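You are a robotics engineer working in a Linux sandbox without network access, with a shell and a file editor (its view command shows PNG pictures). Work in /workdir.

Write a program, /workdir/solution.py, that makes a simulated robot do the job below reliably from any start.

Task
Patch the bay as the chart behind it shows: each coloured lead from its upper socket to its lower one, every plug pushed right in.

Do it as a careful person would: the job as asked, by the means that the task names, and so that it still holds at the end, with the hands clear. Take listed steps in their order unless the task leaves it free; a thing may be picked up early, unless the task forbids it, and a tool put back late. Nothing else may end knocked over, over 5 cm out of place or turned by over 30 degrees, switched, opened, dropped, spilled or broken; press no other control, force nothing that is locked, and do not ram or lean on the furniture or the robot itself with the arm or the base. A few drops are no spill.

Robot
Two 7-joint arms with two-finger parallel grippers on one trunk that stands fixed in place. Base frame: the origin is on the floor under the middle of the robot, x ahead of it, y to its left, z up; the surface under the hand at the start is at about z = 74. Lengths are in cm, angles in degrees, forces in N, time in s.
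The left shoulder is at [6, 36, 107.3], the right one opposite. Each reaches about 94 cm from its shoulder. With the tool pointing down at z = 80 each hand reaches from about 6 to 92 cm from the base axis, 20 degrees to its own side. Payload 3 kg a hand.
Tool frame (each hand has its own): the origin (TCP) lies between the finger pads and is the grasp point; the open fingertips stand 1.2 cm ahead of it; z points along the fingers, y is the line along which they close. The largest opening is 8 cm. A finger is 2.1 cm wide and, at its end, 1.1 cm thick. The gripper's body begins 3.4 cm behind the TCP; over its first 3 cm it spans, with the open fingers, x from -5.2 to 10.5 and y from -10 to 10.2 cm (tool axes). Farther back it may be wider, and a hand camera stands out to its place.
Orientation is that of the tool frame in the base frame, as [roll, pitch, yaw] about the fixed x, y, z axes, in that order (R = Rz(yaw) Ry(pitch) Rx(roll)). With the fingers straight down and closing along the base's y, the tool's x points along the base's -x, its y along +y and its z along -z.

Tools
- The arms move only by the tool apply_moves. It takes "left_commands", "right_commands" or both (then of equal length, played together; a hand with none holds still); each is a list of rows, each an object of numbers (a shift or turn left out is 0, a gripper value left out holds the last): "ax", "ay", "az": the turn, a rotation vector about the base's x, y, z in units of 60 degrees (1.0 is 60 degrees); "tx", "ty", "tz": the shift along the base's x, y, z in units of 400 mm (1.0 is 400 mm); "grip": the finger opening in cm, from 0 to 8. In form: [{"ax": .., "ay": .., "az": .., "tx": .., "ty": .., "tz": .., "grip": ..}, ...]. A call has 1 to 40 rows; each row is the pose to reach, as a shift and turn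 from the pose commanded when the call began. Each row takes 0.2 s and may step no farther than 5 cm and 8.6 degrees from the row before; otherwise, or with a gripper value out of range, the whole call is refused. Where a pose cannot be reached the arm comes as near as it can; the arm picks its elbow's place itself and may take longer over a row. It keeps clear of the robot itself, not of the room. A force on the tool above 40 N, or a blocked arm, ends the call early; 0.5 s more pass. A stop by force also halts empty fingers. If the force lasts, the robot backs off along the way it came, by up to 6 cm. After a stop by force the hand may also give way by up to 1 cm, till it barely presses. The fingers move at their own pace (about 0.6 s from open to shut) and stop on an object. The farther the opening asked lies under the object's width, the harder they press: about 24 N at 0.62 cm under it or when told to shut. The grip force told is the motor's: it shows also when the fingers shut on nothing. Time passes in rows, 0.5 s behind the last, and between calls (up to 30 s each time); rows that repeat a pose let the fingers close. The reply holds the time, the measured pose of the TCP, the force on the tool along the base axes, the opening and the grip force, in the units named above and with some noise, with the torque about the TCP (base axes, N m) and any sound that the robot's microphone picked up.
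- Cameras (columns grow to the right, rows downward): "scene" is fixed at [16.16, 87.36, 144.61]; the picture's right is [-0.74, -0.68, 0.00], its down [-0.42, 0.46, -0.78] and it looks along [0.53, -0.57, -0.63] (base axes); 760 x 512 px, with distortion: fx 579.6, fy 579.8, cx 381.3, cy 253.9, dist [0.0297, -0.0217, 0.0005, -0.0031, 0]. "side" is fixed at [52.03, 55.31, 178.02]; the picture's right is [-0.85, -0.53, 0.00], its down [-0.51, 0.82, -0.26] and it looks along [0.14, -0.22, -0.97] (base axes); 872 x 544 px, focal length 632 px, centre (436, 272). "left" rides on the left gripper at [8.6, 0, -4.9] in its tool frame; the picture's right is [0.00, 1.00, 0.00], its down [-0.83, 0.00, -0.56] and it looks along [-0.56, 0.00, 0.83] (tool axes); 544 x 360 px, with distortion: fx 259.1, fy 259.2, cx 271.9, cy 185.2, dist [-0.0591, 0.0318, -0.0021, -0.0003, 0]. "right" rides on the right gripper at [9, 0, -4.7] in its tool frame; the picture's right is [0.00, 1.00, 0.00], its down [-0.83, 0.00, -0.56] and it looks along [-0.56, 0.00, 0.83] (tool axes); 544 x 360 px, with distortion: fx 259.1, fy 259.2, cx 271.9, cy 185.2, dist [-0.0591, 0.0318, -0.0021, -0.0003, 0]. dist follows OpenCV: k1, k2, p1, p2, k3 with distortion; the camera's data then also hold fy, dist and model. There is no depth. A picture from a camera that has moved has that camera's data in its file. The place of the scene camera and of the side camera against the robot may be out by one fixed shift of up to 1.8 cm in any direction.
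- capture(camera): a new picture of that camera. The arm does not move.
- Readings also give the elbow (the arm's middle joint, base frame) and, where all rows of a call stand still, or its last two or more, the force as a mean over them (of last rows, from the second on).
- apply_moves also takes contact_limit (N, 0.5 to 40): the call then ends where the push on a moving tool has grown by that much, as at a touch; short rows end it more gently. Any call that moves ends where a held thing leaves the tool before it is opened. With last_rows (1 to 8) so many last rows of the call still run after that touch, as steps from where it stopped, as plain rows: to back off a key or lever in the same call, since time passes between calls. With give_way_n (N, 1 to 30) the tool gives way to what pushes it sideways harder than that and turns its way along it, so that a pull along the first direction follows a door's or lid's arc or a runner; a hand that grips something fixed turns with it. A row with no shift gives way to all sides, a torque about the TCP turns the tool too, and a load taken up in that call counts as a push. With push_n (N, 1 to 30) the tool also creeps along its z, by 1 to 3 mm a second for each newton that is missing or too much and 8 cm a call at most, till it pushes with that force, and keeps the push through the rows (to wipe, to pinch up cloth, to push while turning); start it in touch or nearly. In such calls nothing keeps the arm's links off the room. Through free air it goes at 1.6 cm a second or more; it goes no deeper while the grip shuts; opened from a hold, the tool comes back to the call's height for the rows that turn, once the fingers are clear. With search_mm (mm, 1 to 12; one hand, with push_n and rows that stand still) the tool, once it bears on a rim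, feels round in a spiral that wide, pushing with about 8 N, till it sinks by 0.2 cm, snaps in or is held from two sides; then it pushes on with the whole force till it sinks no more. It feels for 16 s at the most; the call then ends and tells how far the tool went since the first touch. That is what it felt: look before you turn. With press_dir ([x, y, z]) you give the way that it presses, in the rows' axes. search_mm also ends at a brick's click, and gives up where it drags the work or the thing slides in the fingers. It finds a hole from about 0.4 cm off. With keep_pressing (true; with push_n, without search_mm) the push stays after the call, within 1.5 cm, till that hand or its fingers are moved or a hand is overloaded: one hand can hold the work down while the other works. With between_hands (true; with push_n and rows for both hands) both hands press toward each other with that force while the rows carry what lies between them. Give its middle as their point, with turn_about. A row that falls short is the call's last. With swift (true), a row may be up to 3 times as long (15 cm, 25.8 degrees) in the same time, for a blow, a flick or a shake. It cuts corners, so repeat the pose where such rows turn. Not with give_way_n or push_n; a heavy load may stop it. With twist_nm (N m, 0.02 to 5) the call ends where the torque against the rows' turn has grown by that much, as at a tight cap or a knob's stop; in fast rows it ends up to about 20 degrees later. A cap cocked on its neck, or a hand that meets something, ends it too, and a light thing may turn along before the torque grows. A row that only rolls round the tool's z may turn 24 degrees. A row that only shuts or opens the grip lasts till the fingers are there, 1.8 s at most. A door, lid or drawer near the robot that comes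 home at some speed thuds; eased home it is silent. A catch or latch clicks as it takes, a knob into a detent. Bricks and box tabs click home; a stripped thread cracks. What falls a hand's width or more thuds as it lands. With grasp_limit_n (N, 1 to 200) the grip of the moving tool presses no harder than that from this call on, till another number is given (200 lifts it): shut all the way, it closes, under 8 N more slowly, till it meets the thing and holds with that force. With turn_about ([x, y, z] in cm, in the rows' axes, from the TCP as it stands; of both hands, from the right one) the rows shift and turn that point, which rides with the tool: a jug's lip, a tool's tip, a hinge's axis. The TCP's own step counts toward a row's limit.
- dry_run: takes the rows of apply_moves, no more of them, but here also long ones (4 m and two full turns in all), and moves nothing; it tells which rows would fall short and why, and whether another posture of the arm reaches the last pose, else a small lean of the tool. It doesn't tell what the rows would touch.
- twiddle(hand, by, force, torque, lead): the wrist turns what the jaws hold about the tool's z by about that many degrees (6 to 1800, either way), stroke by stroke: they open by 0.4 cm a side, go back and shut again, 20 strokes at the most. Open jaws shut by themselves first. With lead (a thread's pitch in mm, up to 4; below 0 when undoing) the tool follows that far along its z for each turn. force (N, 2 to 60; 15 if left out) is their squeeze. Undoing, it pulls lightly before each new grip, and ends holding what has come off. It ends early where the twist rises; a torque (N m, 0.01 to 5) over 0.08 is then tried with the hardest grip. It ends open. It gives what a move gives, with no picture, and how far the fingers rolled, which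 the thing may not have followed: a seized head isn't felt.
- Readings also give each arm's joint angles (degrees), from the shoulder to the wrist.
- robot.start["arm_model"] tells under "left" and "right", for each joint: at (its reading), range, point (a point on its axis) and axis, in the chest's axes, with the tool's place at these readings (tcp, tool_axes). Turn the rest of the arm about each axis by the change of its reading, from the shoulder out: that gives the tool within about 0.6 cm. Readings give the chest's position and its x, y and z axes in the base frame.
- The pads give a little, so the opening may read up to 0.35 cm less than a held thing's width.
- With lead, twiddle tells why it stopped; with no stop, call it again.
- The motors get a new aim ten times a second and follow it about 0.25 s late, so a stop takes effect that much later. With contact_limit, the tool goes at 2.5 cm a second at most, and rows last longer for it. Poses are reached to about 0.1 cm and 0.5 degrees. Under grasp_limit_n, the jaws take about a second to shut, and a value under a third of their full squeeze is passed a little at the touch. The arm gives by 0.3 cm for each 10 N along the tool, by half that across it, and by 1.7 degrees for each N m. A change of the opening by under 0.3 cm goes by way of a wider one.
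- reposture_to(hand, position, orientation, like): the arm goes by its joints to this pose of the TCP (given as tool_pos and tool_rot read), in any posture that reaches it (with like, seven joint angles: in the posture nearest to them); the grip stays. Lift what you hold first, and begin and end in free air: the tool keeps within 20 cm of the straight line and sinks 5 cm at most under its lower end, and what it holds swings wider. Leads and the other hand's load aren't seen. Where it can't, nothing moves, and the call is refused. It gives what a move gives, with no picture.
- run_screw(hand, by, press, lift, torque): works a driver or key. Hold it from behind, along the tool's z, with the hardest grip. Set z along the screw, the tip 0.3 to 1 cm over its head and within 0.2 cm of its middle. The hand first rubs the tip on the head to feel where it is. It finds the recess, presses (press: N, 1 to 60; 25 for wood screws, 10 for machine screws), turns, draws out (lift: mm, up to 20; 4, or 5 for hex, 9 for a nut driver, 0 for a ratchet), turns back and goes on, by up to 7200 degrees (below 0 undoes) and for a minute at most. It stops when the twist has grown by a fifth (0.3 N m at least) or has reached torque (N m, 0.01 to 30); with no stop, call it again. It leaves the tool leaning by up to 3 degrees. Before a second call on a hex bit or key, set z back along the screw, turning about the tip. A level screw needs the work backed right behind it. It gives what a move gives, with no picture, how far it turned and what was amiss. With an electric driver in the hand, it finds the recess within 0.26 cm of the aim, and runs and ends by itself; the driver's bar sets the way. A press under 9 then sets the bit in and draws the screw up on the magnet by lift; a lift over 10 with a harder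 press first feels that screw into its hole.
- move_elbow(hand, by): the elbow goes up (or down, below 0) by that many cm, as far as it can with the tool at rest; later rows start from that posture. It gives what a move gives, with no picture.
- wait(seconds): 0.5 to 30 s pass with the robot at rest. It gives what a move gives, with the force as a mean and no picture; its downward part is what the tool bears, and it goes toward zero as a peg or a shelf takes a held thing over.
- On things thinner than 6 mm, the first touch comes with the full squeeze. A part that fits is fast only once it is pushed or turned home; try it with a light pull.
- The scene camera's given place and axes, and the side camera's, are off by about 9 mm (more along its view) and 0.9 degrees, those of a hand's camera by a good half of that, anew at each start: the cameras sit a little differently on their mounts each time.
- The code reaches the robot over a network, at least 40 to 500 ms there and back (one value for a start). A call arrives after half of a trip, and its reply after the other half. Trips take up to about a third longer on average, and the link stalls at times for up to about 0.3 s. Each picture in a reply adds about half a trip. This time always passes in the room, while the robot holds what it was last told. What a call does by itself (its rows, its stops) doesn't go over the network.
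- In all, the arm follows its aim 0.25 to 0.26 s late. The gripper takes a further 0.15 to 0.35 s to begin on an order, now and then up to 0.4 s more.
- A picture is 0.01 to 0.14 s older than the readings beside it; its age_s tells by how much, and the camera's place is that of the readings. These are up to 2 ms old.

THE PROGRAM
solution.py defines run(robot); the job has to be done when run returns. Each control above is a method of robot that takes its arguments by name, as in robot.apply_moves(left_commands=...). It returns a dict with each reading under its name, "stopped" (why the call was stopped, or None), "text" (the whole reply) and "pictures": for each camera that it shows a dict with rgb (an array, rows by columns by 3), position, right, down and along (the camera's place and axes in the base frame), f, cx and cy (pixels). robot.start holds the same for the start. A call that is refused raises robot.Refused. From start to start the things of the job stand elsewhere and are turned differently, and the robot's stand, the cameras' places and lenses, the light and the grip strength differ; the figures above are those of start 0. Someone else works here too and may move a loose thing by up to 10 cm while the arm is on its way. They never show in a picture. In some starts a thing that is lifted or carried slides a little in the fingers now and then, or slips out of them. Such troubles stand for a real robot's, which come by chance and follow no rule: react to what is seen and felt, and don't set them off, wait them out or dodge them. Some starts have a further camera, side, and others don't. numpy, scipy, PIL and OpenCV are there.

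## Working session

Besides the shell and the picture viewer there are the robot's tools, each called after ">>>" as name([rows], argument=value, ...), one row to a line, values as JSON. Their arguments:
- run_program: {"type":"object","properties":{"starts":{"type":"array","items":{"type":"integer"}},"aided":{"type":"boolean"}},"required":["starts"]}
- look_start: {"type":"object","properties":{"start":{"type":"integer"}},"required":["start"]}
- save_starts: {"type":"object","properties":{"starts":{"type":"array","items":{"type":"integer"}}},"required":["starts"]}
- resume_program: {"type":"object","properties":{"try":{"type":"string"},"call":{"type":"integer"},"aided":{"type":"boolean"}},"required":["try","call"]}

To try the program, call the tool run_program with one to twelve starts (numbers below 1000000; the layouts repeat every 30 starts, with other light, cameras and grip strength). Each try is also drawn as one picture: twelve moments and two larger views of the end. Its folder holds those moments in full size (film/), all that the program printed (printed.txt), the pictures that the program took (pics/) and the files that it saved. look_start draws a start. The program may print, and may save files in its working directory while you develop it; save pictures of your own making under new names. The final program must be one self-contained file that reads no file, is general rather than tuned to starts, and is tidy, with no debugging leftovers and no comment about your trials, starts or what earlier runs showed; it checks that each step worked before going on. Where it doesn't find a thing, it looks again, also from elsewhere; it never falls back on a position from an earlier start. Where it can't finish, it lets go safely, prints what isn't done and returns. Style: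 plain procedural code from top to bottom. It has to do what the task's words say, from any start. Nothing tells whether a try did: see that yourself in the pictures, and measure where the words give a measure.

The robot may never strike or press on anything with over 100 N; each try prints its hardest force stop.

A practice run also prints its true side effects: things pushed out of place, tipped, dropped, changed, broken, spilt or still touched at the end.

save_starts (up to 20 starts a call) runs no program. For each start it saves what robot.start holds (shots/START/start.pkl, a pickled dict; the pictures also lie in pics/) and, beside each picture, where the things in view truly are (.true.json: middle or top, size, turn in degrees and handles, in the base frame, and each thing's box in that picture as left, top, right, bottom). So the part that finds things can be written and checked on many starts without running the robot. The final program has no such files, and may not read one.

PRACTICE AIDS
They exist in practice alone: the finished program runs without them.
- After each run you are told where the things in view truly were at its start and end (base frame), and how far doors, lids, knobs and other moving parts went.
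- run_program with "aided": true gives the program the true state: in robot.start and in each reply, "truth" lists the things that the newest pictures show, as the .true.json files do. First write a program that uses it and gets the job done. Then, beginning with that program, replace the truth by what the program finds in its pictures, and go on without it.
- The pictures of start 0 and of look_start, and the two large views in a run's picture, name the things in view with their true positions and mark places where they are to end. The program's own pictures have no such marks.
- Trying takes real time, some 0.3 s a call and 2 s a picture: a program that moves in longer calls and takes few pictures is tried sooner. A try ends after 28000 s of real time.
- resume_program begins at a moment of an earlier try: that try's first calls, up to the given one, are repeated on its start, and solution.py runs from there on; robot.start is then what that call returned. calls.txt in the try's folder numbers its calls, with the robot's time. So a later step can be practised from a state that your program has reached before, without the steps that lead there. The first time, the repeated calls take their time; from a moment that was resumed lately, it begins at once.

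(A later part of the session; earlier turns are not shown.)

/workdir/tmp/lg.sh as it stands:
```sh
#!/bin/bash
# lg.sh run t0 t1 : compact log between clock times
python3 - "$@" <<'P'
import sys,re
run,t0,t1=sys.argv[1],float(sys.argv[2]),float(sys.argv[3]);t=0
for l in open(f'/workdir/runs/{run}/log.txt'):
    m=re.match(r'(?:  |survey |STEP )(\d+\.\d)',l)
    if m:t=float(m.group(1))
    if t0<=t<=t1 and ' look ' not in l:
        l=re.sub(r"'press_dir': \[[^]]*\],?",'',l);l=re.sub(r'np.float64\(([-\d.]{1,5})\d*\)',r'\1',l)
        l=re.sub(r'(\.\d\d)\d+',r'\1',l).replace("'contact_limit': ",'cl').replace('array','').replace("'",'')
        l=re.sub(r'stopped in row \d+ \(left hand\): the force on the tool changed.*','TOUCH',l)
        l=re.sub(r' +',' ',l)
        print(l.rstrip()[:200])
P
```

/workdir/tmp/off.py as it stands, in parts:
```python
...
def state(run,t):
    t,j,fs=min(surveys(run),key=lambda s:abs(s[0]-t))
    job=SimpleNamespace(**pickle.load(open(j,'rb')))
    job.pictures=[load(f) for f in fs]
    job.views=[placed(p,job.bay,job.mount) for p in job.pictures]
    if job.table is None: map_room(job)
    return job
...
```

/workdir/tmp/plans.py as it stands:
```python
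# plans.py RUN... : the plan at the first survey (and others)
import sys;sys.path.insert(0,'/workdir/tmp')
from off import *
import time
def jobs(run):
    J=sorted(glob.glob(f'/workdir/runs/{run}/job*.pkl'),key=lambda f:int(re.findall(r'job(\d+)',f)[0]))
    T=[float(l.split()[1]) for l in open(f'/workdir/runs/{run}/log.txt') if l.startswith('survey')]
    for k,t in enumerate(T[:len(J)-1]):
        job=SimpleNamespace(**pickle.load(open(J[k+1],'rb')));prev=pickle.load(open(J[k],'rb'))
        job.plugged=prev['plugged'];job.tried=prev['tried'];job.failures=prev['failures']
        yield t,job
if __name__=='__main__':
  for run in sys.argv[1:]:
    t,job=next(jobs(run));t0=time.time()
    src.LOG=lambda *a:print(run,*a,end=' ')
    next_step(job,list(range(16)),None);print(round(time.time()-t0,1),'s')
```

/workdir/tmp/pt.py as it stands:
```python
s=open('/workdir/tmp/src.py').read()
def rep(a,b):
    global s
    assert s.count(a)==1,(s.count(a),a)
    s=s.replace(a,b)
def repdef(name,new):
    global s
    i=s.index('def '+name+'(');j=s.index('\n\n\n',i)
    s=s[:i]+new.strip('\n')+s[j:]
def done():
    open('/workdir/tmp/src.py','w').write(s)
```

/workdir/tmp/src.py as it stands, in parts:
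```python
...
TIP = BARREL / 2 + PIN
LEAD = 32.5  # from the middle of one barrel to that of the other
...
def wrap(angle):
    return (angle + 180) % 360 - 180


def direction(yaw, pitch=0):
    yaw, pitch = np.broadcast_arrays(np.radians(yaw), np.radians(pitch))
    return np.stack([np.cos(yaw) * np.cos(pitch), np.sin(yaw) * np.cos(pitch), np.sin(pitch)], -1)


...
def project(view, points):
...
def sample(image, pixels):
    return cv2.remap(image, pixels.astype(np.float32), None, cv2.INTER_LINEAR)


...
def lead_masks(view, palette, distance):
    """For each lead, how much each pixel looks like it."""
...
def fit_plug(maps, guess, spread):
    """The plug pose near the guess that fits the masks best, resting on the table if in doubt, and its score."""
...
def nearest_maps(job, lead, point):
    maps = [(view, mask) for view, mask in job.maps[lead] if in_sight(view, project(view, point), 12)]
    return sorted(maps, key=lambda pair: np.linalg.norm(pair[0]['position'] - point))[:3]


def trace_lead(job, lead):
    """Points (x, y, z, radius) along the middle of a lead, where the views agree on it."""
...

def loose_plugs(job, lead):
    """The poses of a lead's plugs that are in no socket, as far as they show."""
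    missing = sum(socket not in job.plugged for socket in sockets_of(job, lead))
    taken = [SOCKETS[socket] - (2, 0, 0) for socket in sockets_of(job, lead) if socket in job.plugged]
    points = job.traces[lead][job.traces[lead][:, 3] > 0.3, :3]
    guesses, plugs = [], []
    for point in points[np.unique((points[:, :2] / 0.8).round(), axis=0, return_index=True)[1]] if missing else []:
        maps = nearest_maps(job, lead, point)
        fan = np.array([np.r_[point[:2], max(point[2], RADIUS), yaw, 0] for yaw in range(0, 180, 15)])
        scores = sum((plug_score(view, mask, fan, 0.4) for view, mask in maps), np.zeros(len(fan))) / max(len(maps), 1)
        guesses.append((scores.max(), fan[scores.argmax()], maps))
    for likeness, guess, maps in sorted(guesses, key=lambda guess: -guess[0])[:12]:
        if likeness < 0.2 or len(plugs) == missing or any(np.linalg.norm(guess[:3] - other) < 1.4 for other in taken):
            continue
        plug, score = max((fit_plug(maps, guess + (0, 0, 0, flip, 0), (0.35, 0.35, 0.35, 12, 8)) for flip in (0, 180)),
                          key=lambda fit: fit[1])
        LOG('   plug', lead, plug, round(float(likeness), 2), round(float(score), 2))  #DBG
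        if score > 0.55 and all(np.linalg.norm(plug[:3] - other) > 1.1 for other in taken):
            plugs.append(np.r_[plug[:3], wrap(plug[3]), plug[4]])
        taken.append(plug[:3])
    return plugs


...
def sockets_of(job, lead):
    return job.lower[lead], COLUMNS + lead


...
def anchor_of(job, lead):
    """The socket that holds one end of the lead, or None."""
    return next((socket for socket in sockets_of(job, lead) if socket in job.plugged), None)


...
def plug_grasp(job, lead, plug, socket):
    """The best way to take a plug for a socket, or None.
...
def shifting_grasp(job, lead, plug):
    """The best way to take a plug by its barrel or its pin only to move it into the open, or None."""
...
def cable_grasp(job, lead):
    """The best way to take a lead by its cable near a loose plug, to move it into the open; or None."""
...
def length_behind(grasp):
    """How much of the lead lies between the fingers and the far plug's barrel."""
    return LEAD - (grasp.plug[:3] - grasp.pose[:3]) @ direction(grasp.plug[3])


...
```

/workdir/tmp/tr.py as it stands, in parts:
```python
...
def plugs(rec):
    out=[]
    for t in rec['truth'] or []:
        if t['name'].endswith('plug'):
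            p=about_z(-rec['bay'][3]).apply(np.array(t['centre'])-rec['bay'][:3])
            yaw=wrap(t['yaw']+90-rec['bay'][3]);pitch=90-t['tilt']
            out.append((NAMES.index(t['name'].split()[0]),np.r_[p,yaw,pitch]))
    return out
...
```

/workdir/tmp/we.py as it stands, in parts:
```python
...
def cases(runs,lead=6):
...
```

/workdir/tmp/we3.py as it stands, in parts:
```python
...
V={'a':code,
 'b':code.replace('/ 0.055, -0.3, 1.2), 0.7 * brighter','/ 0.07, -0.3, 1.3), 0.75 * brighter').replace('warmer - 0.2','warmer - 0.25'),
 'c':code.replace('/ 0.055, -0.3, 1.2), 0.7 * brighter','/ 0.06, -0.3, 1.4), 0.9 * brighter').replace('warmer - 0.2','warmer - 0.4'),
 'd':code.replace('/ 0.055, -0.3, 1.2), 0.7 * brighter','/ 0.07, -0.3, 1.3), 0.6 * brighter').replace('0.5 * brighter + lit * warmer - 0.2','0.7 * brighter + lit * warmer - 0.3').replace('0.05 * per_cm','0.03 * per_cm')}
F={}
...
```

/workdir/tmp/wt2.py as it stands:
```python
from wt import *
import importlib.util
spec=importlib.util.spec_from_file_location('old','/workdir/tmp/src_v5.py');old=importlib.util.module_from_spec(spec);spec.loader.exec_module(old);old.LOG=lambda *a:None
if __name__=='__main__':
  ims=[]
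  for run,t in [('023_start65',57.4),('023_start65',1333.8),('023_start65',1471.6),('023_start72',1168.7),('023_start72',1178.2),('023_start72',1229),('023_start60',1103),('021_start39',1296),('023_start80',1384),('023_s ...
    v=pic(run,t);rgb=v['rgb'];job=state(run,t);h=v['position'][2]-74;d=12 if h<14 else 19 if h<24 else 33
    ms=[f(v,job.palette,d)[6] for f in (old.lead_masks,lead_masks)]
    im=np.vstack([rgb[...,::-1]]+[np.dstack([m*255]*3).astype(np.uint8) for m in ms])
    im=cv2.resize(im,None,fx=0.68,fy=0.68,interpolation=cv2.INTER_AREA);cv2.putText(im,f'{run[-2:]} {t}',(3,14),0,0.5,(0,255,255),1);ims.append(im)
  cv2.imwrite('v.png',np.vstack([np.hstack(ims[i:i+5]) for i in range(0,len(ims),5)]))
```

```bash
cd /workdir/tmp; cat > p4.py <<'EOF'
from pt import *
rep('/ 0.055, -0.3, 1.2), 0.7 * brighter','/ 0.07, -0.3, 1.3), 0.6 * brighter')
rep('0.5 * brighter + lit * warmer - 0.2','0.7 * brighter + lit * warmer - 0.3')
rep('0.05 * per_cm','0.03 * per_cm')
rep('''def loose_plugs(job, lead):''','''def has_cable_behind(job, lead, plug):
    """Whether the lead runs on behind a plug pose farther than a pin would; this tells its ends apart."""
    offsets = job.traces[lead][:, :3] - plug[:3]
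    far = np.linalg.norm(offsets, axis=1)
    return ((far > TIP + 0.6) & (far < TIP + 2.2) & (offsets @ direction(plug[3]) < -0.8 * far)).any()


def loose_plugs(job, lead):''')
rep("key=lambda fit: fit[1])","key=lambda fit: fit[1] + 0.15 * has_cable_behind(job, lead, fit[0]))")
done()
EOF
python3 p4.py; cd ..; bash tmp/lg.sh 023_start72 1233 1545 | grep -v "hover\|withdraw\|bay \[\| out \|option\|survey\|plug 7" | cut -c1-190 | head -70; python3 tmp/sv.py 023_start72 1230 1680 3 4 470
```

```text
 close cable 0.82 [-0.03 -0.09 0. ]
 1250.8 move feel [ -13.28 -16.69 2. -198.93 0. ] [0.8, 0.1, 0.0] 1.83 0.1 {cl3}
 1252.7 move feel [ -13.28 -16.69 1.32 -198.93 0. ] [-0.7, 0.3, 0.1] 1.83 0.0 {cl2}
 1254.3 set_grip shut_on [ -13.28 -16.68 1.32 -198.93 0. ] [-0.4, -0.4, 0.3] 0.27 37.1
 1257.4 move feel [ -8.58 -18.13 4.42 -198.93 0. ] [-0.4, -0.6, -0.6] 0.26 37.0 {cl5}
 1258.2 move let_go [ -8.52 -18.16 4.41 -198.83 -0.2 ] [-0.9, -0.4, -0.9] 0.26 36.7
 1260.4 move feel [ -8.55 -18.26 1.45 -198.83 0. ] [0.1, 0.4, 0.3] 0.26 37.7 {cl4}
 1266.0 set_grip let_go [ -8.56 -18.27 1.44 -198.83 0. ] [-0.2, -0.7, 0.3] 1.67 0.1
RESULT False
 plug 6 [ -5.77 -13.66 1.59 232.92 36.38] 0.28 0.5
STEP 1283.4 socket 14 lead 6 side 0 strays [] half []
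 shift namespace(cost=9.19, pose=([ -11.47, -18.54, 2.67, -197.54, 0. ]), opening=1.8, style=None, plug=([-30.03, -12.67, 2.67, 162.46, 0. ]), middle=([-11.47, -18.54, 2.67]))
 close cable 0.74 [-0.03 -0.1 0. ]
 1301.0 move feel [ -11.52 -18.55 3.15 -197.43 -0.1 ] [0.5, -0.4, 0.2] 1.75 0.0 {cl3}
 1302.5 move feel [ -11.5 -18.62 2.67 -197.43 0.2 ] [0.0, -0.1, -0.2] 1.75 0.0 {cl2}
 1303.7 set_grip shut_on [ -11.49 -18.62 2.67 -197.43 0.2 ] [0.9, 0.1, -0.7] 0.23 36.8
 1306.2 move feel [ -8.62 -19.53 5.64 -197.43 0.4 ] [-0.1, -0.2, -0.1] 0.23 37.4 {cl5}
 1306.9 move let_go [ -8.62 -19.51 5.65 -197.93 0.2 ] [0.1, -0.4, -1.2] 0.23 36.9
 1310.0 move feel [ -8.61 -19.56 1.86 -197.93 0. ] [0.4, -0.7, 0.4] 0.23 37.0 {cl4} TOUCH
 1311.1 set_grip let_go [ -8.68 -19.56 1.98 -197.93 -0.1 ] [0.4, -1.3, 2.3] 1.68 0.1
RESULT False
 plug 6 [ -5.91 -13.89 1.47 57.22 -17.56] 0.45 0.45
 plug 6 [ -7.37 -15.82 1.56 77.45 -18.99] 0.33 0.49
STEP 1328.5 socket 15 lead 7 side 0 strays [14] half []
 shift namespace(cost=8.90, pose=([-12.31, -18.05, 1.59, -56.21, 0. ]), opening=1.8, style=None, plug=([ -2.28, -33.03, 1.59, -56.21, 0. ]), middle=([-12.31, -18.05, 1.59]))
 close cable 0.76 [-0.17 -0.11 -0. ]
 1343.8 move feel [-12.45 -18.33 2.04 -56.23 0.4 ] [0.1, 0.9, 0.0] 1.85 0.1 {cl3}
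 1346.1 move feel [-12.46 -18.19 1.56 -56.23 -0.1 ] [1.2, -0.1, -0.8] 1.85 0.1 {cl2}
 1347.3 set_grip shut_on [-12.45 -18.19 1.57 -56.23 -0.1 ] [0.3, -0.6, 0.5] 0.25 36.9
 1349.5 move feel [-11.51 -16.41 4.67 -56.23 -0.1 ] [-0.4, -0.2, -0.5] 0.25 37.5 {cl5}
 1350.2 move let_go [-11.52 -16.42 4.64 -56.23 -0.1 ] [0.0, 0.5, 0.2] 0.25 37.4
 1352.4 move feel [-11.46 -16.44 1.46 -56.13 -0.1 ] [0.5, -0.3, 0.5] 0.25 36.1 {cl4}
 1353.9 set_grip let_go [-11.47 -16.45 1.46 -56.23 -0.1 ] [-0.4, 0.4, 0.7] 1.63 0.2
RESULT False
 plug 6 [ -7.6 -15.42 1.56 72.48 -18.94] 0.35 0.37
STEP 1366.7 socket 15 lead 7 side 0 strays [] half []
 close [-15.65 -16.44 0.79 -87.71 -4.04] [ 0.03 -0. -0.04 -0.71 1.59] 0.94
 1384.2 move feel [-15.78 -15.98 1.69 -87.93 2. ] [0.8, 0.1, -0.1] 2.29 0.1 {cl5}
 1385.4 set_grip shut_on [-15.73 -16.02 1.73 -87.83 2. ] [0.3, 0.1, 0.6] 1.26 37.1
 1391.3 move feel [ -8.5 -14.62 11.45 0.06 6.2 ] [-0.3, 0.0, -0.3] 1.26 37.0 {cl5}
 1394.1 move feel [ -6.23 -14.81 7.94 -0.04 6.2 ] [0.2, -0.5, -1.4] 1.26 37.1 {cl6}
 1396.0 move feel [ -5.16 -14.69 7.82 -0.11 5.8 ] [-0.2, 0.2, 0.1] 1.26 36.5 {cl5}
 1398.4 move feel [ -3.79 -14.72 7.77 -0.14 5.9 ] [1.9, -1.2, -3.0] 1.26 37.2 {cl5} TOUCH
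 direct [ 1. -0.02 -0.13 -0.14 -0.14]
 1400.0 start_pin plug_up [ -3.69 -14.72 7.79 -0.04 5.7 ] [-5.9, -0.1, -2.1] 1.26 37.1 {push_n: 8, }
 pushed [ 1.1 -0.02 -0.11 -0.04 -0.34]
 pin [ 1.1 -0.02 -0.11 -0.04 -0.34]
 1401.4 start_pin plug_up [ -3.4 -14.71 8.03 -0.14 2.7 ] [-2.8, -0.4, -2.8] 1.26 37.2 {turn_about: [4.08, 0.02, -0.78], push_n: 8, }
 rock [ 1.39 -0.01 0.13 -0.14 -3.34]
 1402.8 start_pin plug_up [ -3.11 -14.75 8.23 0.17 -0.4 ] [-4.8, -0.5, -1.6] 1.26 37.1 {turn_about: [3.79, 0.01, -1.02], push_n: 8, }
 rock [ 1.68 -0.05 0.33 0.17 -6.44]
 1404.7 set_grip plug_up [ -3.11 -14.75 8.22 0.17 -0.2 ] [0.3, -0.2, 0.4] 2.17 0.1
 1406.6 move feel [ -5.64 -14.65 7.78 -0.03 27.1 ] [-0.7, -0.2, -0.1] 2.17 0.0 {cl6}
 1407.6 move feel [ -6.12 -14.73 7.51 -0.13 27. ] [-0.5, -0.5, 0.1] 2.17 0.3 {cl6}
 1408.8 set_grip push_home [ -6.12 -14.72 7.51 -0.13 27. ] [-0.6, -0.1, 0.4] 0.92 0.0
 1411.1 move feel [ -5.12 -14.74 7.46 -0.17 26.6 ] [-1.7, 1.2, 0.8] 0.92 0.1 {cl17} TOUCH
 home 15 1.1 False False
 1411.9 move push_home [ -5.56 -14.67 7.52 -0.09 27. ] [-0.1, 0.5, 0.0] 0.92 0.2
 1414.7 move feel [ -4. -14.75 7.5 -0.15 26.6 ] [-14.5, 1.0, 1.4] 0.92 0.1 {cl24} snap
 home 15 -0.02 True True
 1416.0 move push_home [ -5.11 -14.78 7.65 0.26 27. ] [0.5, -0.4, 0.6] 2.2 0.1
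RESULT True
 plug 6 [ -7.91 -14.73 1.34 341.06 14.2 ] 0.39 0.51
STEP 1427.3 socket 14 lead 6 side 0 strays [] half []
 shift namespace(cost=9.04, pose=([ -12.56, -14.99, 1.26, -132.27, 0. ]), opening=1.8, style=None, plug=([ -25.16, -28.85, 0.75, -132.27, 0. ]), middle=([-12.56, -14.99, 0.75]))
 close cable 0.14 [-0.22 0.2 -0. ]
RESULT False
 plug 6 [ -7.74 -15.47 2.09 63.99 -26.51] 0.37 0.5
STEP 1452.7 socket 14 lead 6 side 0 strays [] half []
 shift namespace(cost=9.67, pose=([-11.25, -17.83, 2.79, -24.1 , 0. ]), opening=1.8, style=None, plug=([-27.13, -10.72, 2.79, 155.9 , 0. ]), middle=([-11.25, -17.83, 2.79]))
```

View /workdir/tmp/v.png

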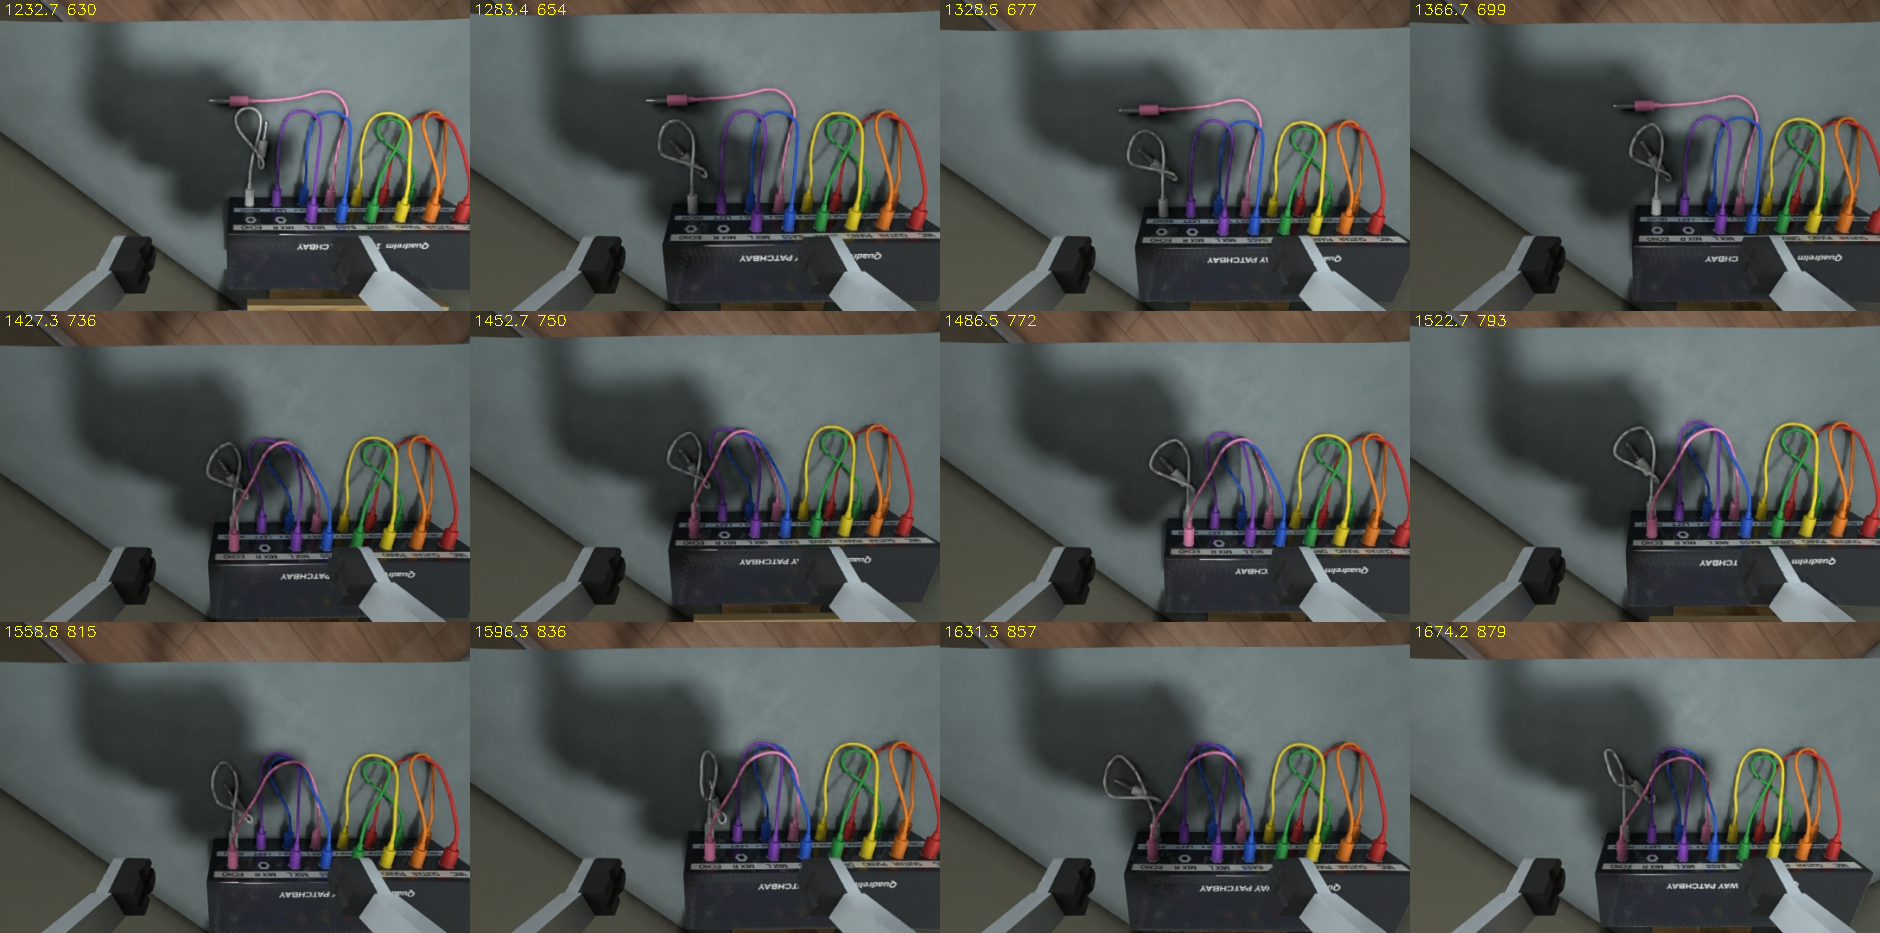

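```bash
cd /workdir/tmp; cat > ws.py <<'EOF'
# ws.py RUN lead t... : redo the survey for a lead and list plug fits and choices
from off import *
run,lead=sys.argv[1],int(sys.argv[2])
for t in map(float,sys.argv[3:]):
    job=state(run,t)
    masks=[lead_masks(v,job.palette,33) for v in job.views];job.maps=[list(zip(job.views,m)) for m in zip(*masks)]
    job.traces=[trace_lead(job,l) for l in range(8)]
    job.plugged={s:h for s,h in job.plugged.items() if h}
    src.LOG=lambda *a:print('    ',*a) if a[1]==lead else None
    print(t);job.plugs=[loose_plugs(job,l) for l in range(8)]
    socket=8+lead if anchor_of(job,lead) is not None else job.lower[lead]
    for p in job.plugs[lead]:
        g=plug_grasp(job,lead,p,socket);s=shifting_grasp(job,lead,p)
        print('   ->',p,g and round(g.cost,1),s and (round(s.cost,1),s.style))
    c=cable_grasp(job,lead);print('   cable',c and (round(c.cost,1),c.pose,round(LEAD-length_behind(c),1)))
EOF
python3 ws.py 023_start72 6 1160 1232 1283 1328 1427 1452 1522 1596 1631
```

```text
1160.0
        plug 6 [-18.47 -28.63   0.92 271.11  -6.97] 0.81 0.89
   -> [-18.47 -28.63   0.92 -88.89  -6.97] 0.0 (np.float64(3.0), (0, 0, 0, 0.38))
   cable (np.float64(3.9), array([-18.51, -25.89,   1.26, -83.56,   0.  ]), np.float64(2.9))
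1232.0
        plug 6 [ -8.27 -12.86   0.95 169.19  11.31] 0.57 0.52
   cable (np.float64(9.2), array([ -13.13,  -16.62,    1.35, -191.66,    0.  ]), np.float64(19.7))
1283.0
        plug 6 [ -6.86 -14.96   0.79  40.87   0.07] 0.52 0.49
   cable (np.float64(9.2), array([ -11.5 ,  -18.49,    2.67, -199.65,    0.  ]), np.float64(19.7))
1328.0
        plug 6 [ -6.97 -15.35   0.78  45.     0.12] 0.59 0.53
        plug 6 [ -5.95 -13.86   1.47  58.89 -17.36] 0.52 0.47
   cable (np.float64(8.9), array([-12.25, -18.1 ,   1.47, -56.27,   0.  ]), np.float64(18.1))
1427.0
        plug 6 [ -6.87 -14.57   0.79  30.97  -3.58] 0.48 0.51
   cable (np.float64(9.8), array([-11.34, -17.76,   2.91, -28.51,   0.  ]), np.float64(18.2))
1452.0
        plug 6 [ -6.76 -14.56   1.08  29.78   3.26] 0.62 0.53
   cable (np.float64(10.0), array([-11.06, -17.89,   2.91, -23.1 ,   0.  ]), np.float64(18.8))
1522.0
        plug 6 [ -7.55 -15.74   0.97  35.17   3.83] 0.65 0.64
   -> [ -7.55 -15.74   0.97  35.17   3.83] 8.7 (np.float64(12.4), (13, 0, 0, 0.45))
   cable (np.float64(4.2), array([ -9.1 , -19.04,   1.83,  50.52,   0.  ]), np.float64(4.3))
1596.0
        plug 6 [ -3.17 -13.02   1.08  24.    -4.41] 0.37 0.48
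   cable (np.float64(9.9), array([-11.8 , -15.48,   2.07, -21.75,   0.  ]), np.float64(18.3))
1631.0
        plug 6 [ -6.76 -16.73   1.07  69.99  16.28] 0.63 0.53
        plug 6 [ -6.65 -17.03   1.43  95.88 -10.67] 0.48 0.53
   cable (np.float64(9.4), array([-11.02, -20.99,   1.58, -31.12,  24.  ]), np.float64(17.0))
```

```bash
cd /workdir/tmp; cat > fl.py <<'EOF'
from we import *
def cue(views,plug):
    axis,side=direction(plug[3],plug[4]),direction(plug[3]+90)
    along,across=np.meshgrid([-2.3,-2,-1.7,-0.8,0,0.8,1.7,2,2.3],[-0.15,0,0.15])
    P=plug[:3]+along[...,None]*axis+across[...,None]*side
    out=[]
    for v in views:
        c=np.log(sample(v['rgb'],project(v,P))+10.0)
        d=np.linalg.norm(c-np.median(c[:,3:6],(0,1)),axis=2)
        out.append(d[:,6:].mean()-d[:,:3].mean())
    return np.array(out)
res=[]
for run,t,used,fs in cases(sys.argv[1:]):
    job=state(run,t);job.maps={6:[(v,None) for v in job.views]}
    c=cue([v for v,_ in nearest_maps(job,6,used[:3])],used);res.append(c.mean())
    if c.mean()<0.3: print(run,t,used,c)
print(np.sort(res))
for t,p in [(1232,[-8.27,-12.86,0.95,169.19,11.31]),(1283,[-6.86,-14.96,0.79,40.87,0]),(1328,[-6.97,-15.35,0.78,45,0]),(1427,[-6.87,-14.57,0.79,31,-3.6]),(1452,[-6.76,-14.56,1.08,29.78,3.26]),(1522,[-7.55,-15.74,0.97,35.17,3.83]),(1631,[-6.76,-16.73,1.07,70,16.28])]:
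    job=state('023_start72',t);job.maps={6:[(v,None) for v in job.views]};p=np.array(p);print(t,cue([v for v,_ in nearest_maps(job,6,p[:3])],p))
EOF
python3 fl.py $(cd ../runs; ls -d 021_* 023_*)
```

```text
023_start72 1160.1 [-18.56 -28.63   0.92  92.58   7.4 ] [-0.93 -0.32 -0.23]
[-0.5   0.39  0.51  0.56  0.59  0.63  0.77  0.8   0.8   0.84  0.9   0.91  0.95  0.98  0.99  1.02  1.03  1.05  1.05  1.07  1.08  1.08  1.08  1.08  1.09  1.1   1.11  1.13  1.14  1.14  1.15  1.15  1.17
  1.17  1.17  1.18  1.18  1.18  1.19  1.19  1.19  1.2   1.2   1.2   1.21  1.22  1.22  1.22  1.22  1.23  1.24  1.24  1.37  1.37  1.43  1.76]
1232 [0.34 0.49 0.48]
1283 [ 0.54 -0.55 -0.35]
1328 [ 0.01 -0.64 -0.48]
1427 [-0.24 -0.8   0.12]
1452 [ 0.02 -0.52  0.02]
1522 [-0.51  0.   -0.07]
1631 [-0.44 -0.57 -1.12]
```

```bash
cd /workdir/tmp; cat > p5.py <<'EOF'
from pt import *
repdef('has_cable_behind','''
def pin_score(maps, plug):
    """How much more the colour differs from the barrel's where the pin should be than where the relief should."""
    along, across = np.meshgrid([-2.3, -2, -1.7, -0.8, 0, 0.8, 1.7, 2, 2.3], [-0.15, 0, 0.15])
    points = plug[:3] + along[..., None] * direction(plug[3], plug[4]) + across[..., None] * direction(plug[3] + 90)
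    colours = np.log([sample(view['rgb'], project(view, points)) + 10.0 for view, _ in maps])
    unlike = np.linalg.norm(colours - np.median(colours[:, :, 3:6], (1, 2), keepdims=True), axis=3)
    return min(unlike[..., 6:].mean() - unlike[..., :3].mean(), 1)
''')
rep("""        plug, score = max((fit_plug(maps, guess + (0, 0, 0, flip, 0), (0.35, 0.35, 0.35, 12, 8)) for flip in (0, 180)),
                          key=lambda fit: fit[1] + 0.15 * has_cable_behind(job, lead, fit[0]))
""","""        fitted = [fit_plug(maps, guess + (0, 0, 0, flip, 0), (0.35, 0.35, 0.35, 12, 8)) for flip in (0, 180)]
        plug, score = max(((plug, score + 0.2 * pin_score(maps, plug)) for plug, score in fitted), key=lambda fit: fit[1])
""")
rep("round(float(score), 2))  #DBG\n        if score > 0.55 and","round(float(score), 2), round(float(pin_score(maps, plug)), 2))  #DBG\n        if score > least and")
rep("    guesses, plugs = [], []\n","    least = 0.64 - 0.04 * min(job.failures[list(sockets_of(job, lead))].max(), 4)\n    guesses, plugs = [], []\n")
done()
EOF
python3 p5.py; python3 ws.py 023_start72 6 1232 1283 1328 1427 1452 1522 1631; cat > cmp.py <<'EOF'
# redo surveys with the current code; compare plugs with those of the run
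from plans import *
import pickle
out=[]
for run in sys.argv[2:]:
    for k,(t,was) in enumerate(jobs(run)):
        if k%3!=int(sys.argv[1]): continue
        job=state(run,t);job.plugged={s:h for s,h in job.plugged.items()}
        masks=[lead_masks(v,job.palette,33) for v in job.views];job.maps=[list(zip(job.views,m)) for m in zip(*masks)]
        job.traces=[trace_lead(job,l) for l in range(8)]
        log=[];src.LOG=lambda *a:log.append(a)
        job.plugs=[loose_plugs(job,l) for l in range(8)]
        out+=[(a[1],a[4],a[5]) for a in log]
        for l in range(8):
            same=lambda p,q:np.linalg.norm(p[:2]-q[:2])<1 and abs(wrap(p[3]-q[3]))<30
            for p in job.plugs[l]:
                if not any(same(p,q) for q in was.plugs[l]): print(run[-2:],t,'ROYGBVWP'[l],'new',p.round(1),[a[4:] for a in log if a[1]==l and abs(a[2][0]-p[0])<1e-6])
            for q in was.plugs[l]:
                if not any(same(p,q) for p in job.plugs[l]): print(run[-2:],t,'ROYGBVWP'[l],'lost',q.round(1),[a[4:] for a in log if a[1]==l and np.linalg.norm(a[2][:2]-q[:2])<1.5])
A=np.array(out)
for l in range(8): print('ROYGBVWP'[l],np.percentile(A[(A[:,0]==l)&(A[:,1]>0.64),2],[0,5,50]),end=' ')
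print()
EOF
(timeout 560 python3 cmp.py 1 023_start{60,62,65,74,81} > c1.txt & timeout 560 python3 cmp.py 2 023_start{72,75,79,80} 021_start44 > c2.txt; wait); cat c1.txt c2.txt
```

```text
1232.0
        plug 6 [ -8.27 -12.86   0.96 169.09  11.41] 0.57 0.61 0.44
   -> [ -8.27 -12.86   0.96 169.09  11.41] None (np.float64(4.2), (13, 180, -2.9, 0.45))
   cable (np.float64(4.3), array([-10.84, -15.91,   1.59,  35.4 ,   0.  ]), np.float64(4.9))
1283.0
        plug 6 [ -6.82 -14.94   0.8  221.74   2.5 ] 0.52 0.48 0.16
   cable (np.float64(9.2), array([ -11.5 ,  -18.49,    2.67, -199.65,    0.  ]), np.float64(19.7))
1328.0
        plug 6 [ -6.95 -15.34   0.69 231.37  -0.04] 0.59 0.62 0.65
   -> [  -6.95  -15.34    0.69 -128.63   -0.04] None (np.float64(14.5), (0, 0, -3.8, 0.38))
   cable (np.float64(4.1), array([-10.83, -15.08,   1.26,  22.82,   0.  ]), np.float64(4.2))
1427.0
        plug 6 [ -6.89 -14.59   0.76 213.63   2.74] 0.48 0.48 0.39
   cable (np.float64(9.8), array([-11.34, -17.76,   2.91, -28.51,   0.  ]), np.float64(18.2))
1452.0
        plug 6 [ -6.77 -14.57   1.04  29.96   2.03] 0.62 0.49 -0.22
   -> [ -6.77 -14.57   1.04  29.96   2.03] 18.8 (np.float64(28.1), (26, -25, 0, 0.55))
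   cable (np.float64(4.3), array([ -8.98, -17.72,   3.27,  37.11,   0.  ]), np.float64(5.1))
1522.0
        plug 6 [ -7.66 -15.63   1.31 223.96 -15.15] 0.65 0.69 0.57
   -> [  -7.66  -15.63    1.31 -136.04  -15.15] None (np.float64(9.3), (0, 0, -2.9, 0.38))
   cable (np.float64(4.4), array([-12.03, -15.03,   1.26,  30.36,   0.  ]), np.float64(5.7))
1631.0
        plug 6 [ -6.86 -16.74   1.2  251.66 -13.75] 0.63 0.77 0.85
   -> [  -6.86  -16.74    1.2  -108.34  -13.75] None (np.float64(17.3), (0, 135, -3.8, 0.38))
   cable (np.float64(4.0), array([ -9.85, -17.4 ,   1.26,  33.27,   0.  ]), np.float64(3.3))
60 801.0 W new [-7.3 -6.5  0.7  0.2 -0.1] [(0.91, 1.0)]
60 801.0 W new [-7.5 -2.1  0.9  1.5  0.9] [(0.65, 0.68)]
65 70.4 W new [-7.4 -2.2  0.7 -0.8 -0.1] [(0.95, 0.99)]
65 298.2 W new [-9.  -4.5  0.8 18.4  2.1] [(0.88, 0.83)]
65 545.5 W new [-8.7 -4.4  0.8 14.2  0.2] [(0.87, 0.94)]
65 766.1 W new [-8.7 -4.4  0.8 13.9 -3.2] [(0.86, 0.95)]
65 766.1 P new [-16.2  11.5   1.  -92.2  14.9] [(0.94, 1.0)]
65 766.1 P lost [-16.2  11.5   1.1  92.8  -4.8] [(0.94, 1.0)]
65 1198.8 W new [-3.8  0.6  1.  40.5 -0.3] [(0.77, 1.0)]
74 128.6 O lost [ -9.7 -24.    0.9   8.    6.4] []
81 384.8 W new [-7.6 -2.2  0.8  0.9  0.2] [(0.7, 0.87)]
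81 559.0 W new [-7.6 -2.2  0.8 -0.8 -1. ] [(0.7, 0.85)]
81 781.7 W new [-7.6 -2.2  0.9 -2.3 -0. ] [(0.73, 0.78)]
R [0.41 0.42 0.5 ] O [0.45 0.48 0.69] Y [0.2  0.35 0.74] G [0.07 0.07 0.33] B [0.08 0.23 0.37] V [-0.14 -0.09  0.28] W [0.36 0.41 0.98] P [-0.09  0.07  0.66] 
72 438.9 W new [-7.6 -2.1  0.9  3.7  0. ] [(0.65, 0.98)]
72 660.1 W new [-7.6 -2.1  0.9  2.4 -0.4] [(0.71, 1.0)]
72 868.2 W new [-18.5 -28.7   0.9 -88.4  -8.3] [(0.98, 0.37)]
72 868.2 W lost [-18.6 -28.7   1.4  94.1  31. ] [(0.98, 0.37)]
72 1100.3 W new [-18.5 -28.7   0.9 -87.7  -4.9] [(1.02, 0.7)]
72 1100.3 W lost [-18.6 -28.6   1.2  92.9  22.5] [(1.02, 0.7)]
72 1427.3 W new [  -6.9  -14.6    0.8 -147.7    4.5] [(0.49, 0.36)]
72 1522.7 W new [ -7.5 -15.7   1.   35.    3.5] [(0.61, -0.18)]
72 1631.3 W new [  -6.9  -16.7    1.2 -108.2  -13.8] [(0.77, 0.85)]
75 475.7 W new [-8.1 -2.   0.8 -8.8 -0.7] [(0.69, 0.79)]
75 681.9 W new [-8.2 -1.9  0.9 -8.2 -2.5] [(0.69, 0.83)]
79 234.2 W new [-7.5 -2.2  0.8  0.2 -0.1] [(0.65, 1.0)]
79 484.2 W new [-7.6 -2.1  0.8  2.1 -0.3] [(0.65, 0.8)]
79 697.5 W new [-7.7 -2.   0.9  2.7 -1.4] [(0.72, 0.99)]
44 441.3 P new [-16.3  12.8   1.2 -85.1  11.8] [(0.84, 0.34)]
44 441.3 P lost [-16.3  12.8   1.2  90.1 -12.1] [(0.84, 0.34)]
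44 859.5 P new [-14.8  12.2   1.1 -96.5   6.5] [(0.76, 0.4)]
44 859.5 P lost [-14.8  12.2   1.1  81.6 -11.6] [(0.76, 0.4)]
R [0.43 0.45 0.5 ] O [0.29 0.34 0.54] Y [0.78 0.81 0.94] G [0.16 0.22 0.33] B [0.26 0.29 0.51] V [0.02 0.1  0.25] W [0.37 0.71 1.  ] P [-0.12  0.35  0.57] 
```

```bash
cd /workdir/tmp; cat > cr.py <<'EOF'
# crops about a point in the nearest survey views
from off import *
ims=[]
for spec in sys.argv[1:]:
    run,t,lead,x,y=spec.split(':');job=state(run,float(t));p=np.array([float(x),float(y),1]);lead=int(lead)
    job.maps={lead:[(v,lead_masks(v,job.palette,33)[lead]) for v in job.views]}
    row=[]
    for v,m in nearest_maps(job,lead,p):
        c=tuple(map(float,project(v,p)))
        for im in (v['rgb'][...,::-1].copy(),np.dstack([m*255]*3).astype(np.uint8)): row.append(cv2.resize(cv2.getRectSubPix(im,(90,60),c),None,fx=3.4,fy=3.4,interpolation=cv2.INTER_CUBIC))
    while len(row)<6: row.append(row[0]*0)
    ims.append(np.hstack(row))
cv2.imwrite('v.png',np.vstack(ims))
EOF
python3 cr.py 023_start65:766:7:-16.2:11.5 021_start44:441:7:-16.3:12.8 021_start44:859:7:-14.8:12.2
```

```text
(no output)
```

View /workdir/tmp/v.png

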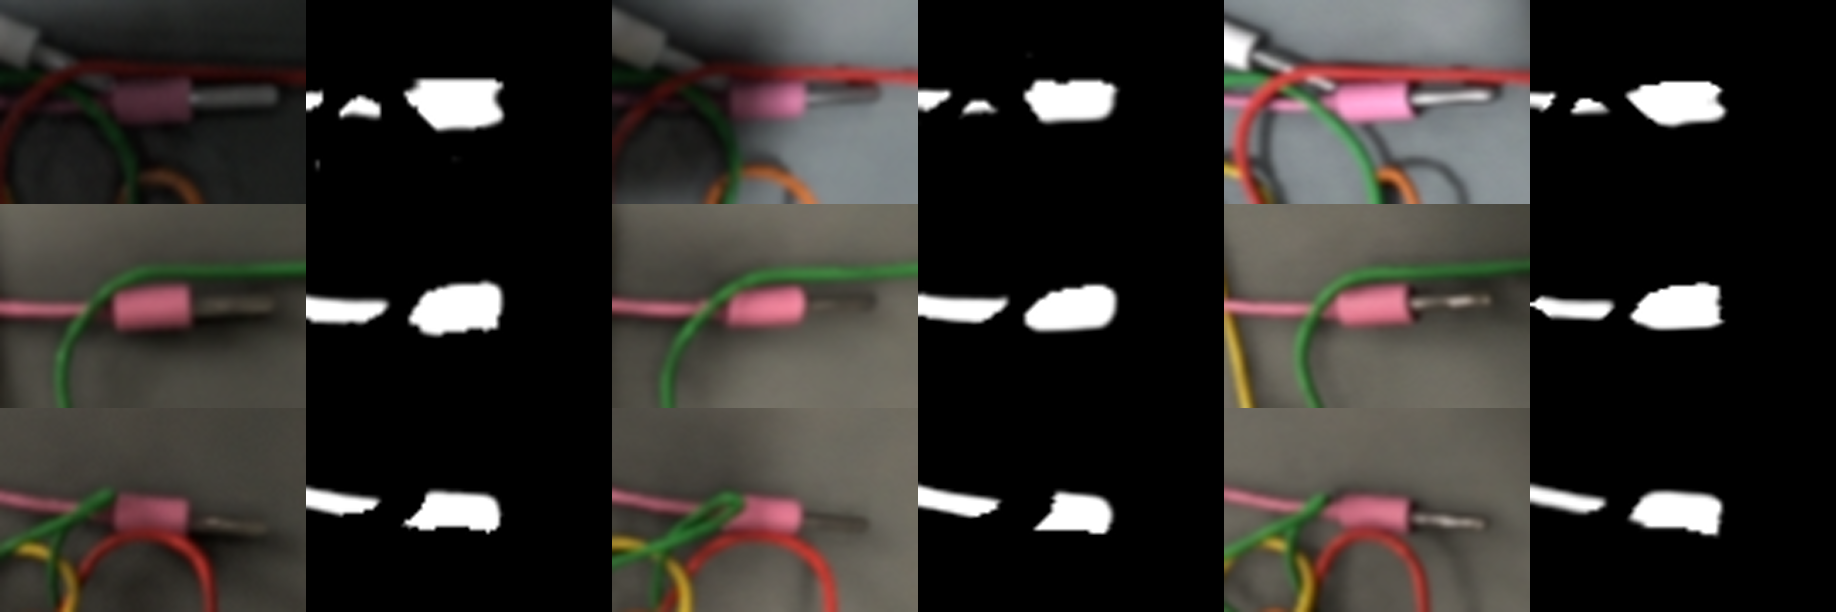

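```bash
cd /workdir/tmp; cat > p6.py <<'EOF'
from pt import *
repdef('pin_score','''
def pin_score(maps, plug):
    """How much more it looks like metal, grey but unlike the barrel, before a plug pose than behind it."""
    along, across = np.meshgrid([-2.6, -2.2, -1.8, -0.8, 0, 0.8, 1.8, 2.2, 2.6], [-0.15, 0, 0.15])
    points = plug[:3] + along[..., None] * direction(plug[3], plug[4]) + across[..., None] * direction(plug[3] + 90)
    colours = np.log([sample(view['rgb'], project(view, points)) + 10.0 for view, _ in maps])
    unlike = np.linalg.norm(colours - np.median(colours[:, :, 3:6], (1, 2), keepdims=True), axis=3)
    metal = np.minimum(unlike, 1) * np.clip((0.55 - np.ptp(colours, axis=3)) / 0.25, 0, 1)
    return metal[..., 6:].mean() - metal[..., :3].mean()
''')
done()
EOF
python3 p6.py; python3 ws.py 023_start72 6 1232 1283 1328 1427 1452 1522 1631 | grep plug; (timeout 560 python3 cmp.py 1 023_start{60,62,65,74,81} > c1.txt & timeout 560 python3 cmp.py 2 023_start{72,75,79,80} 021_start44 > c2.txt; wait); cat c1.txt c2.txt | grep -v "W new \[-[78]"
```

```text
        plug 6 [ -8.27 -12.86   0.96 169.09  11.41] 0.57 0.6 0.38
        plug 6 [ -6.82 -14.94   0.8  221.74   2.5 ] 0.52 0.5 0.24
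        plug 6 [ -6.95 -15.34   0.69 231.37  -0.04] 0.59 0.58 0.5
        plug 6 [ -6.89 -14.59   0.76 213.63   2.74] 0.48 0.47 0.34
        plug 6 [ -6.77 -14.57   1.04  29.96   2.03] 0.62 0.51 -0.11
        plug 6 [ -7.66 -15.63   1.31 223.96 -15.15] 0.65 0.66 0.43
        plug 6 [ -6.86 -16.74   1.2  251.66 -13.75] 0.63 0.72 0.63
65 298.2 W new [-9.  -4.5  0.8 18.4  2.1] [(0.83, 0.58)]
65 1198.8 W new [-3.8  0.6  1.  40.5 -0.3] [(0.62, 0.24)]
74 128.6 O lost [ -9.7 -24.    0.9   8.    6.4] []
R [0.65 0.65 0.8 ] O [0.74 0.76 0.86] Y [0.88 0.88 0.91] G [0.52 0.59 0.64] B [0.56 0.59 0.75] V [0.48 0.49 0.65] W [0.08 0.25 0.6 ] P [-0.25  0.3   0.69] 
72 868.2 W new [-18.5 -28.7   0.9 -88.4  -8.3] [(0.94, 0.21)]
72 868.2 W lost [-18.6 -28.7   1.4  94.1  31. ] [(0.94, 0.21)]
72 1100.3 W new [-18.5 -28.7   0.9 -87.7  -4.9] [(0.98, 0.48)]
72 1100.3 W lost [-18.6 -28.6   1.2  92.9  22.5] [(0.98, 0.48)]
72 1427.3 W new [  -6.9  -14.6    0.8 -147.7    4.5] [(0.48, 0.33)]
72 1522.7 W new [ -7.5 -15.7   1.   35.    3.5] [(0.6, -0.23)]
72 1631.3 W new [  -6.9  -16.7    1.2 -108.2  -13.8] [(0.72, 0.63)]
80 987.8 W lost [-7.5 -2.2  0.8 -0.  -0.1] [(0.62, 0.27)]
R [0.64 0.64 0.74] O [0.73 0.75 0.9 ] Y [0.82 0.84 0.93] G [0.61 0.61 0.65] B [0.66 0.68 0.84] V [0.43 0.47 0.6 ] W [0.21 0.27 0.67] P [0.39 0.48 0.64] 
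```

```bash
cd /workdir; ls; ls tmp | head -100; wc -l tmp/src.py; cat tmp/build.py
```

```text
keep
pics
runs
shots
solution.py
start0
tmp
build.py
c1.txt
c2.txt
cal.pkl
chk.py
chk2.py
cmp.py
core.py
cr.py
data.py
dec.py
dev.py
e1.py
e2.py
e3.py
fl.py
geo.py
kin.py
lg.sh
lib0.py
mk.sh
mont.py
off.py
p1.py
p2.py
p3.py
p4.py
p5.py
p6.py
pc.py
plans.py
pt.py
see0.py
sheet.py
sheet0.png
sheet1.png
sheet2.png
sheet2.py
sheet3.png
sheet4.png
side0.png
side1.png
sm.sh
src.py
src_v1.py
src_v2.py
src_v3.py
src_v4.py
src_v5.py
sv.py
t1.py
t10.py
t2.py
t3.py
t4.py
t5.py
t6.py
t7.py
t8.py
t9.py
t_bay.py
t_chart.py
t_fit.py
t_plug.py
tm.py
tr.py
tr2.py
tz.py
v.png
w.py
w1.pkl
w2.pkl
we.py
we1.txt
we2.txt
we3.py
we4.py
ws.py
wt.py
wt2.py
wv.py
1281 tmp/src.py
import sys,pickle,zlib,base64
s=open('/workdir/tmp/src.py').read()
if sys.argv[1:]==['final']:
    s=''.join(l for l in s.splitlines(True) if '#DBG' not in l)
elif sys.argv[1:]:
    s+='import zlib,base64\nSTATE=zlib.decompress(base64.b64decode(%r))\n'%base64.b64encode(zlib.compress(open('/workdir/'+sys.argv[1],'rb').read()))
open('/workdir/solution.py','w').write(s)
```

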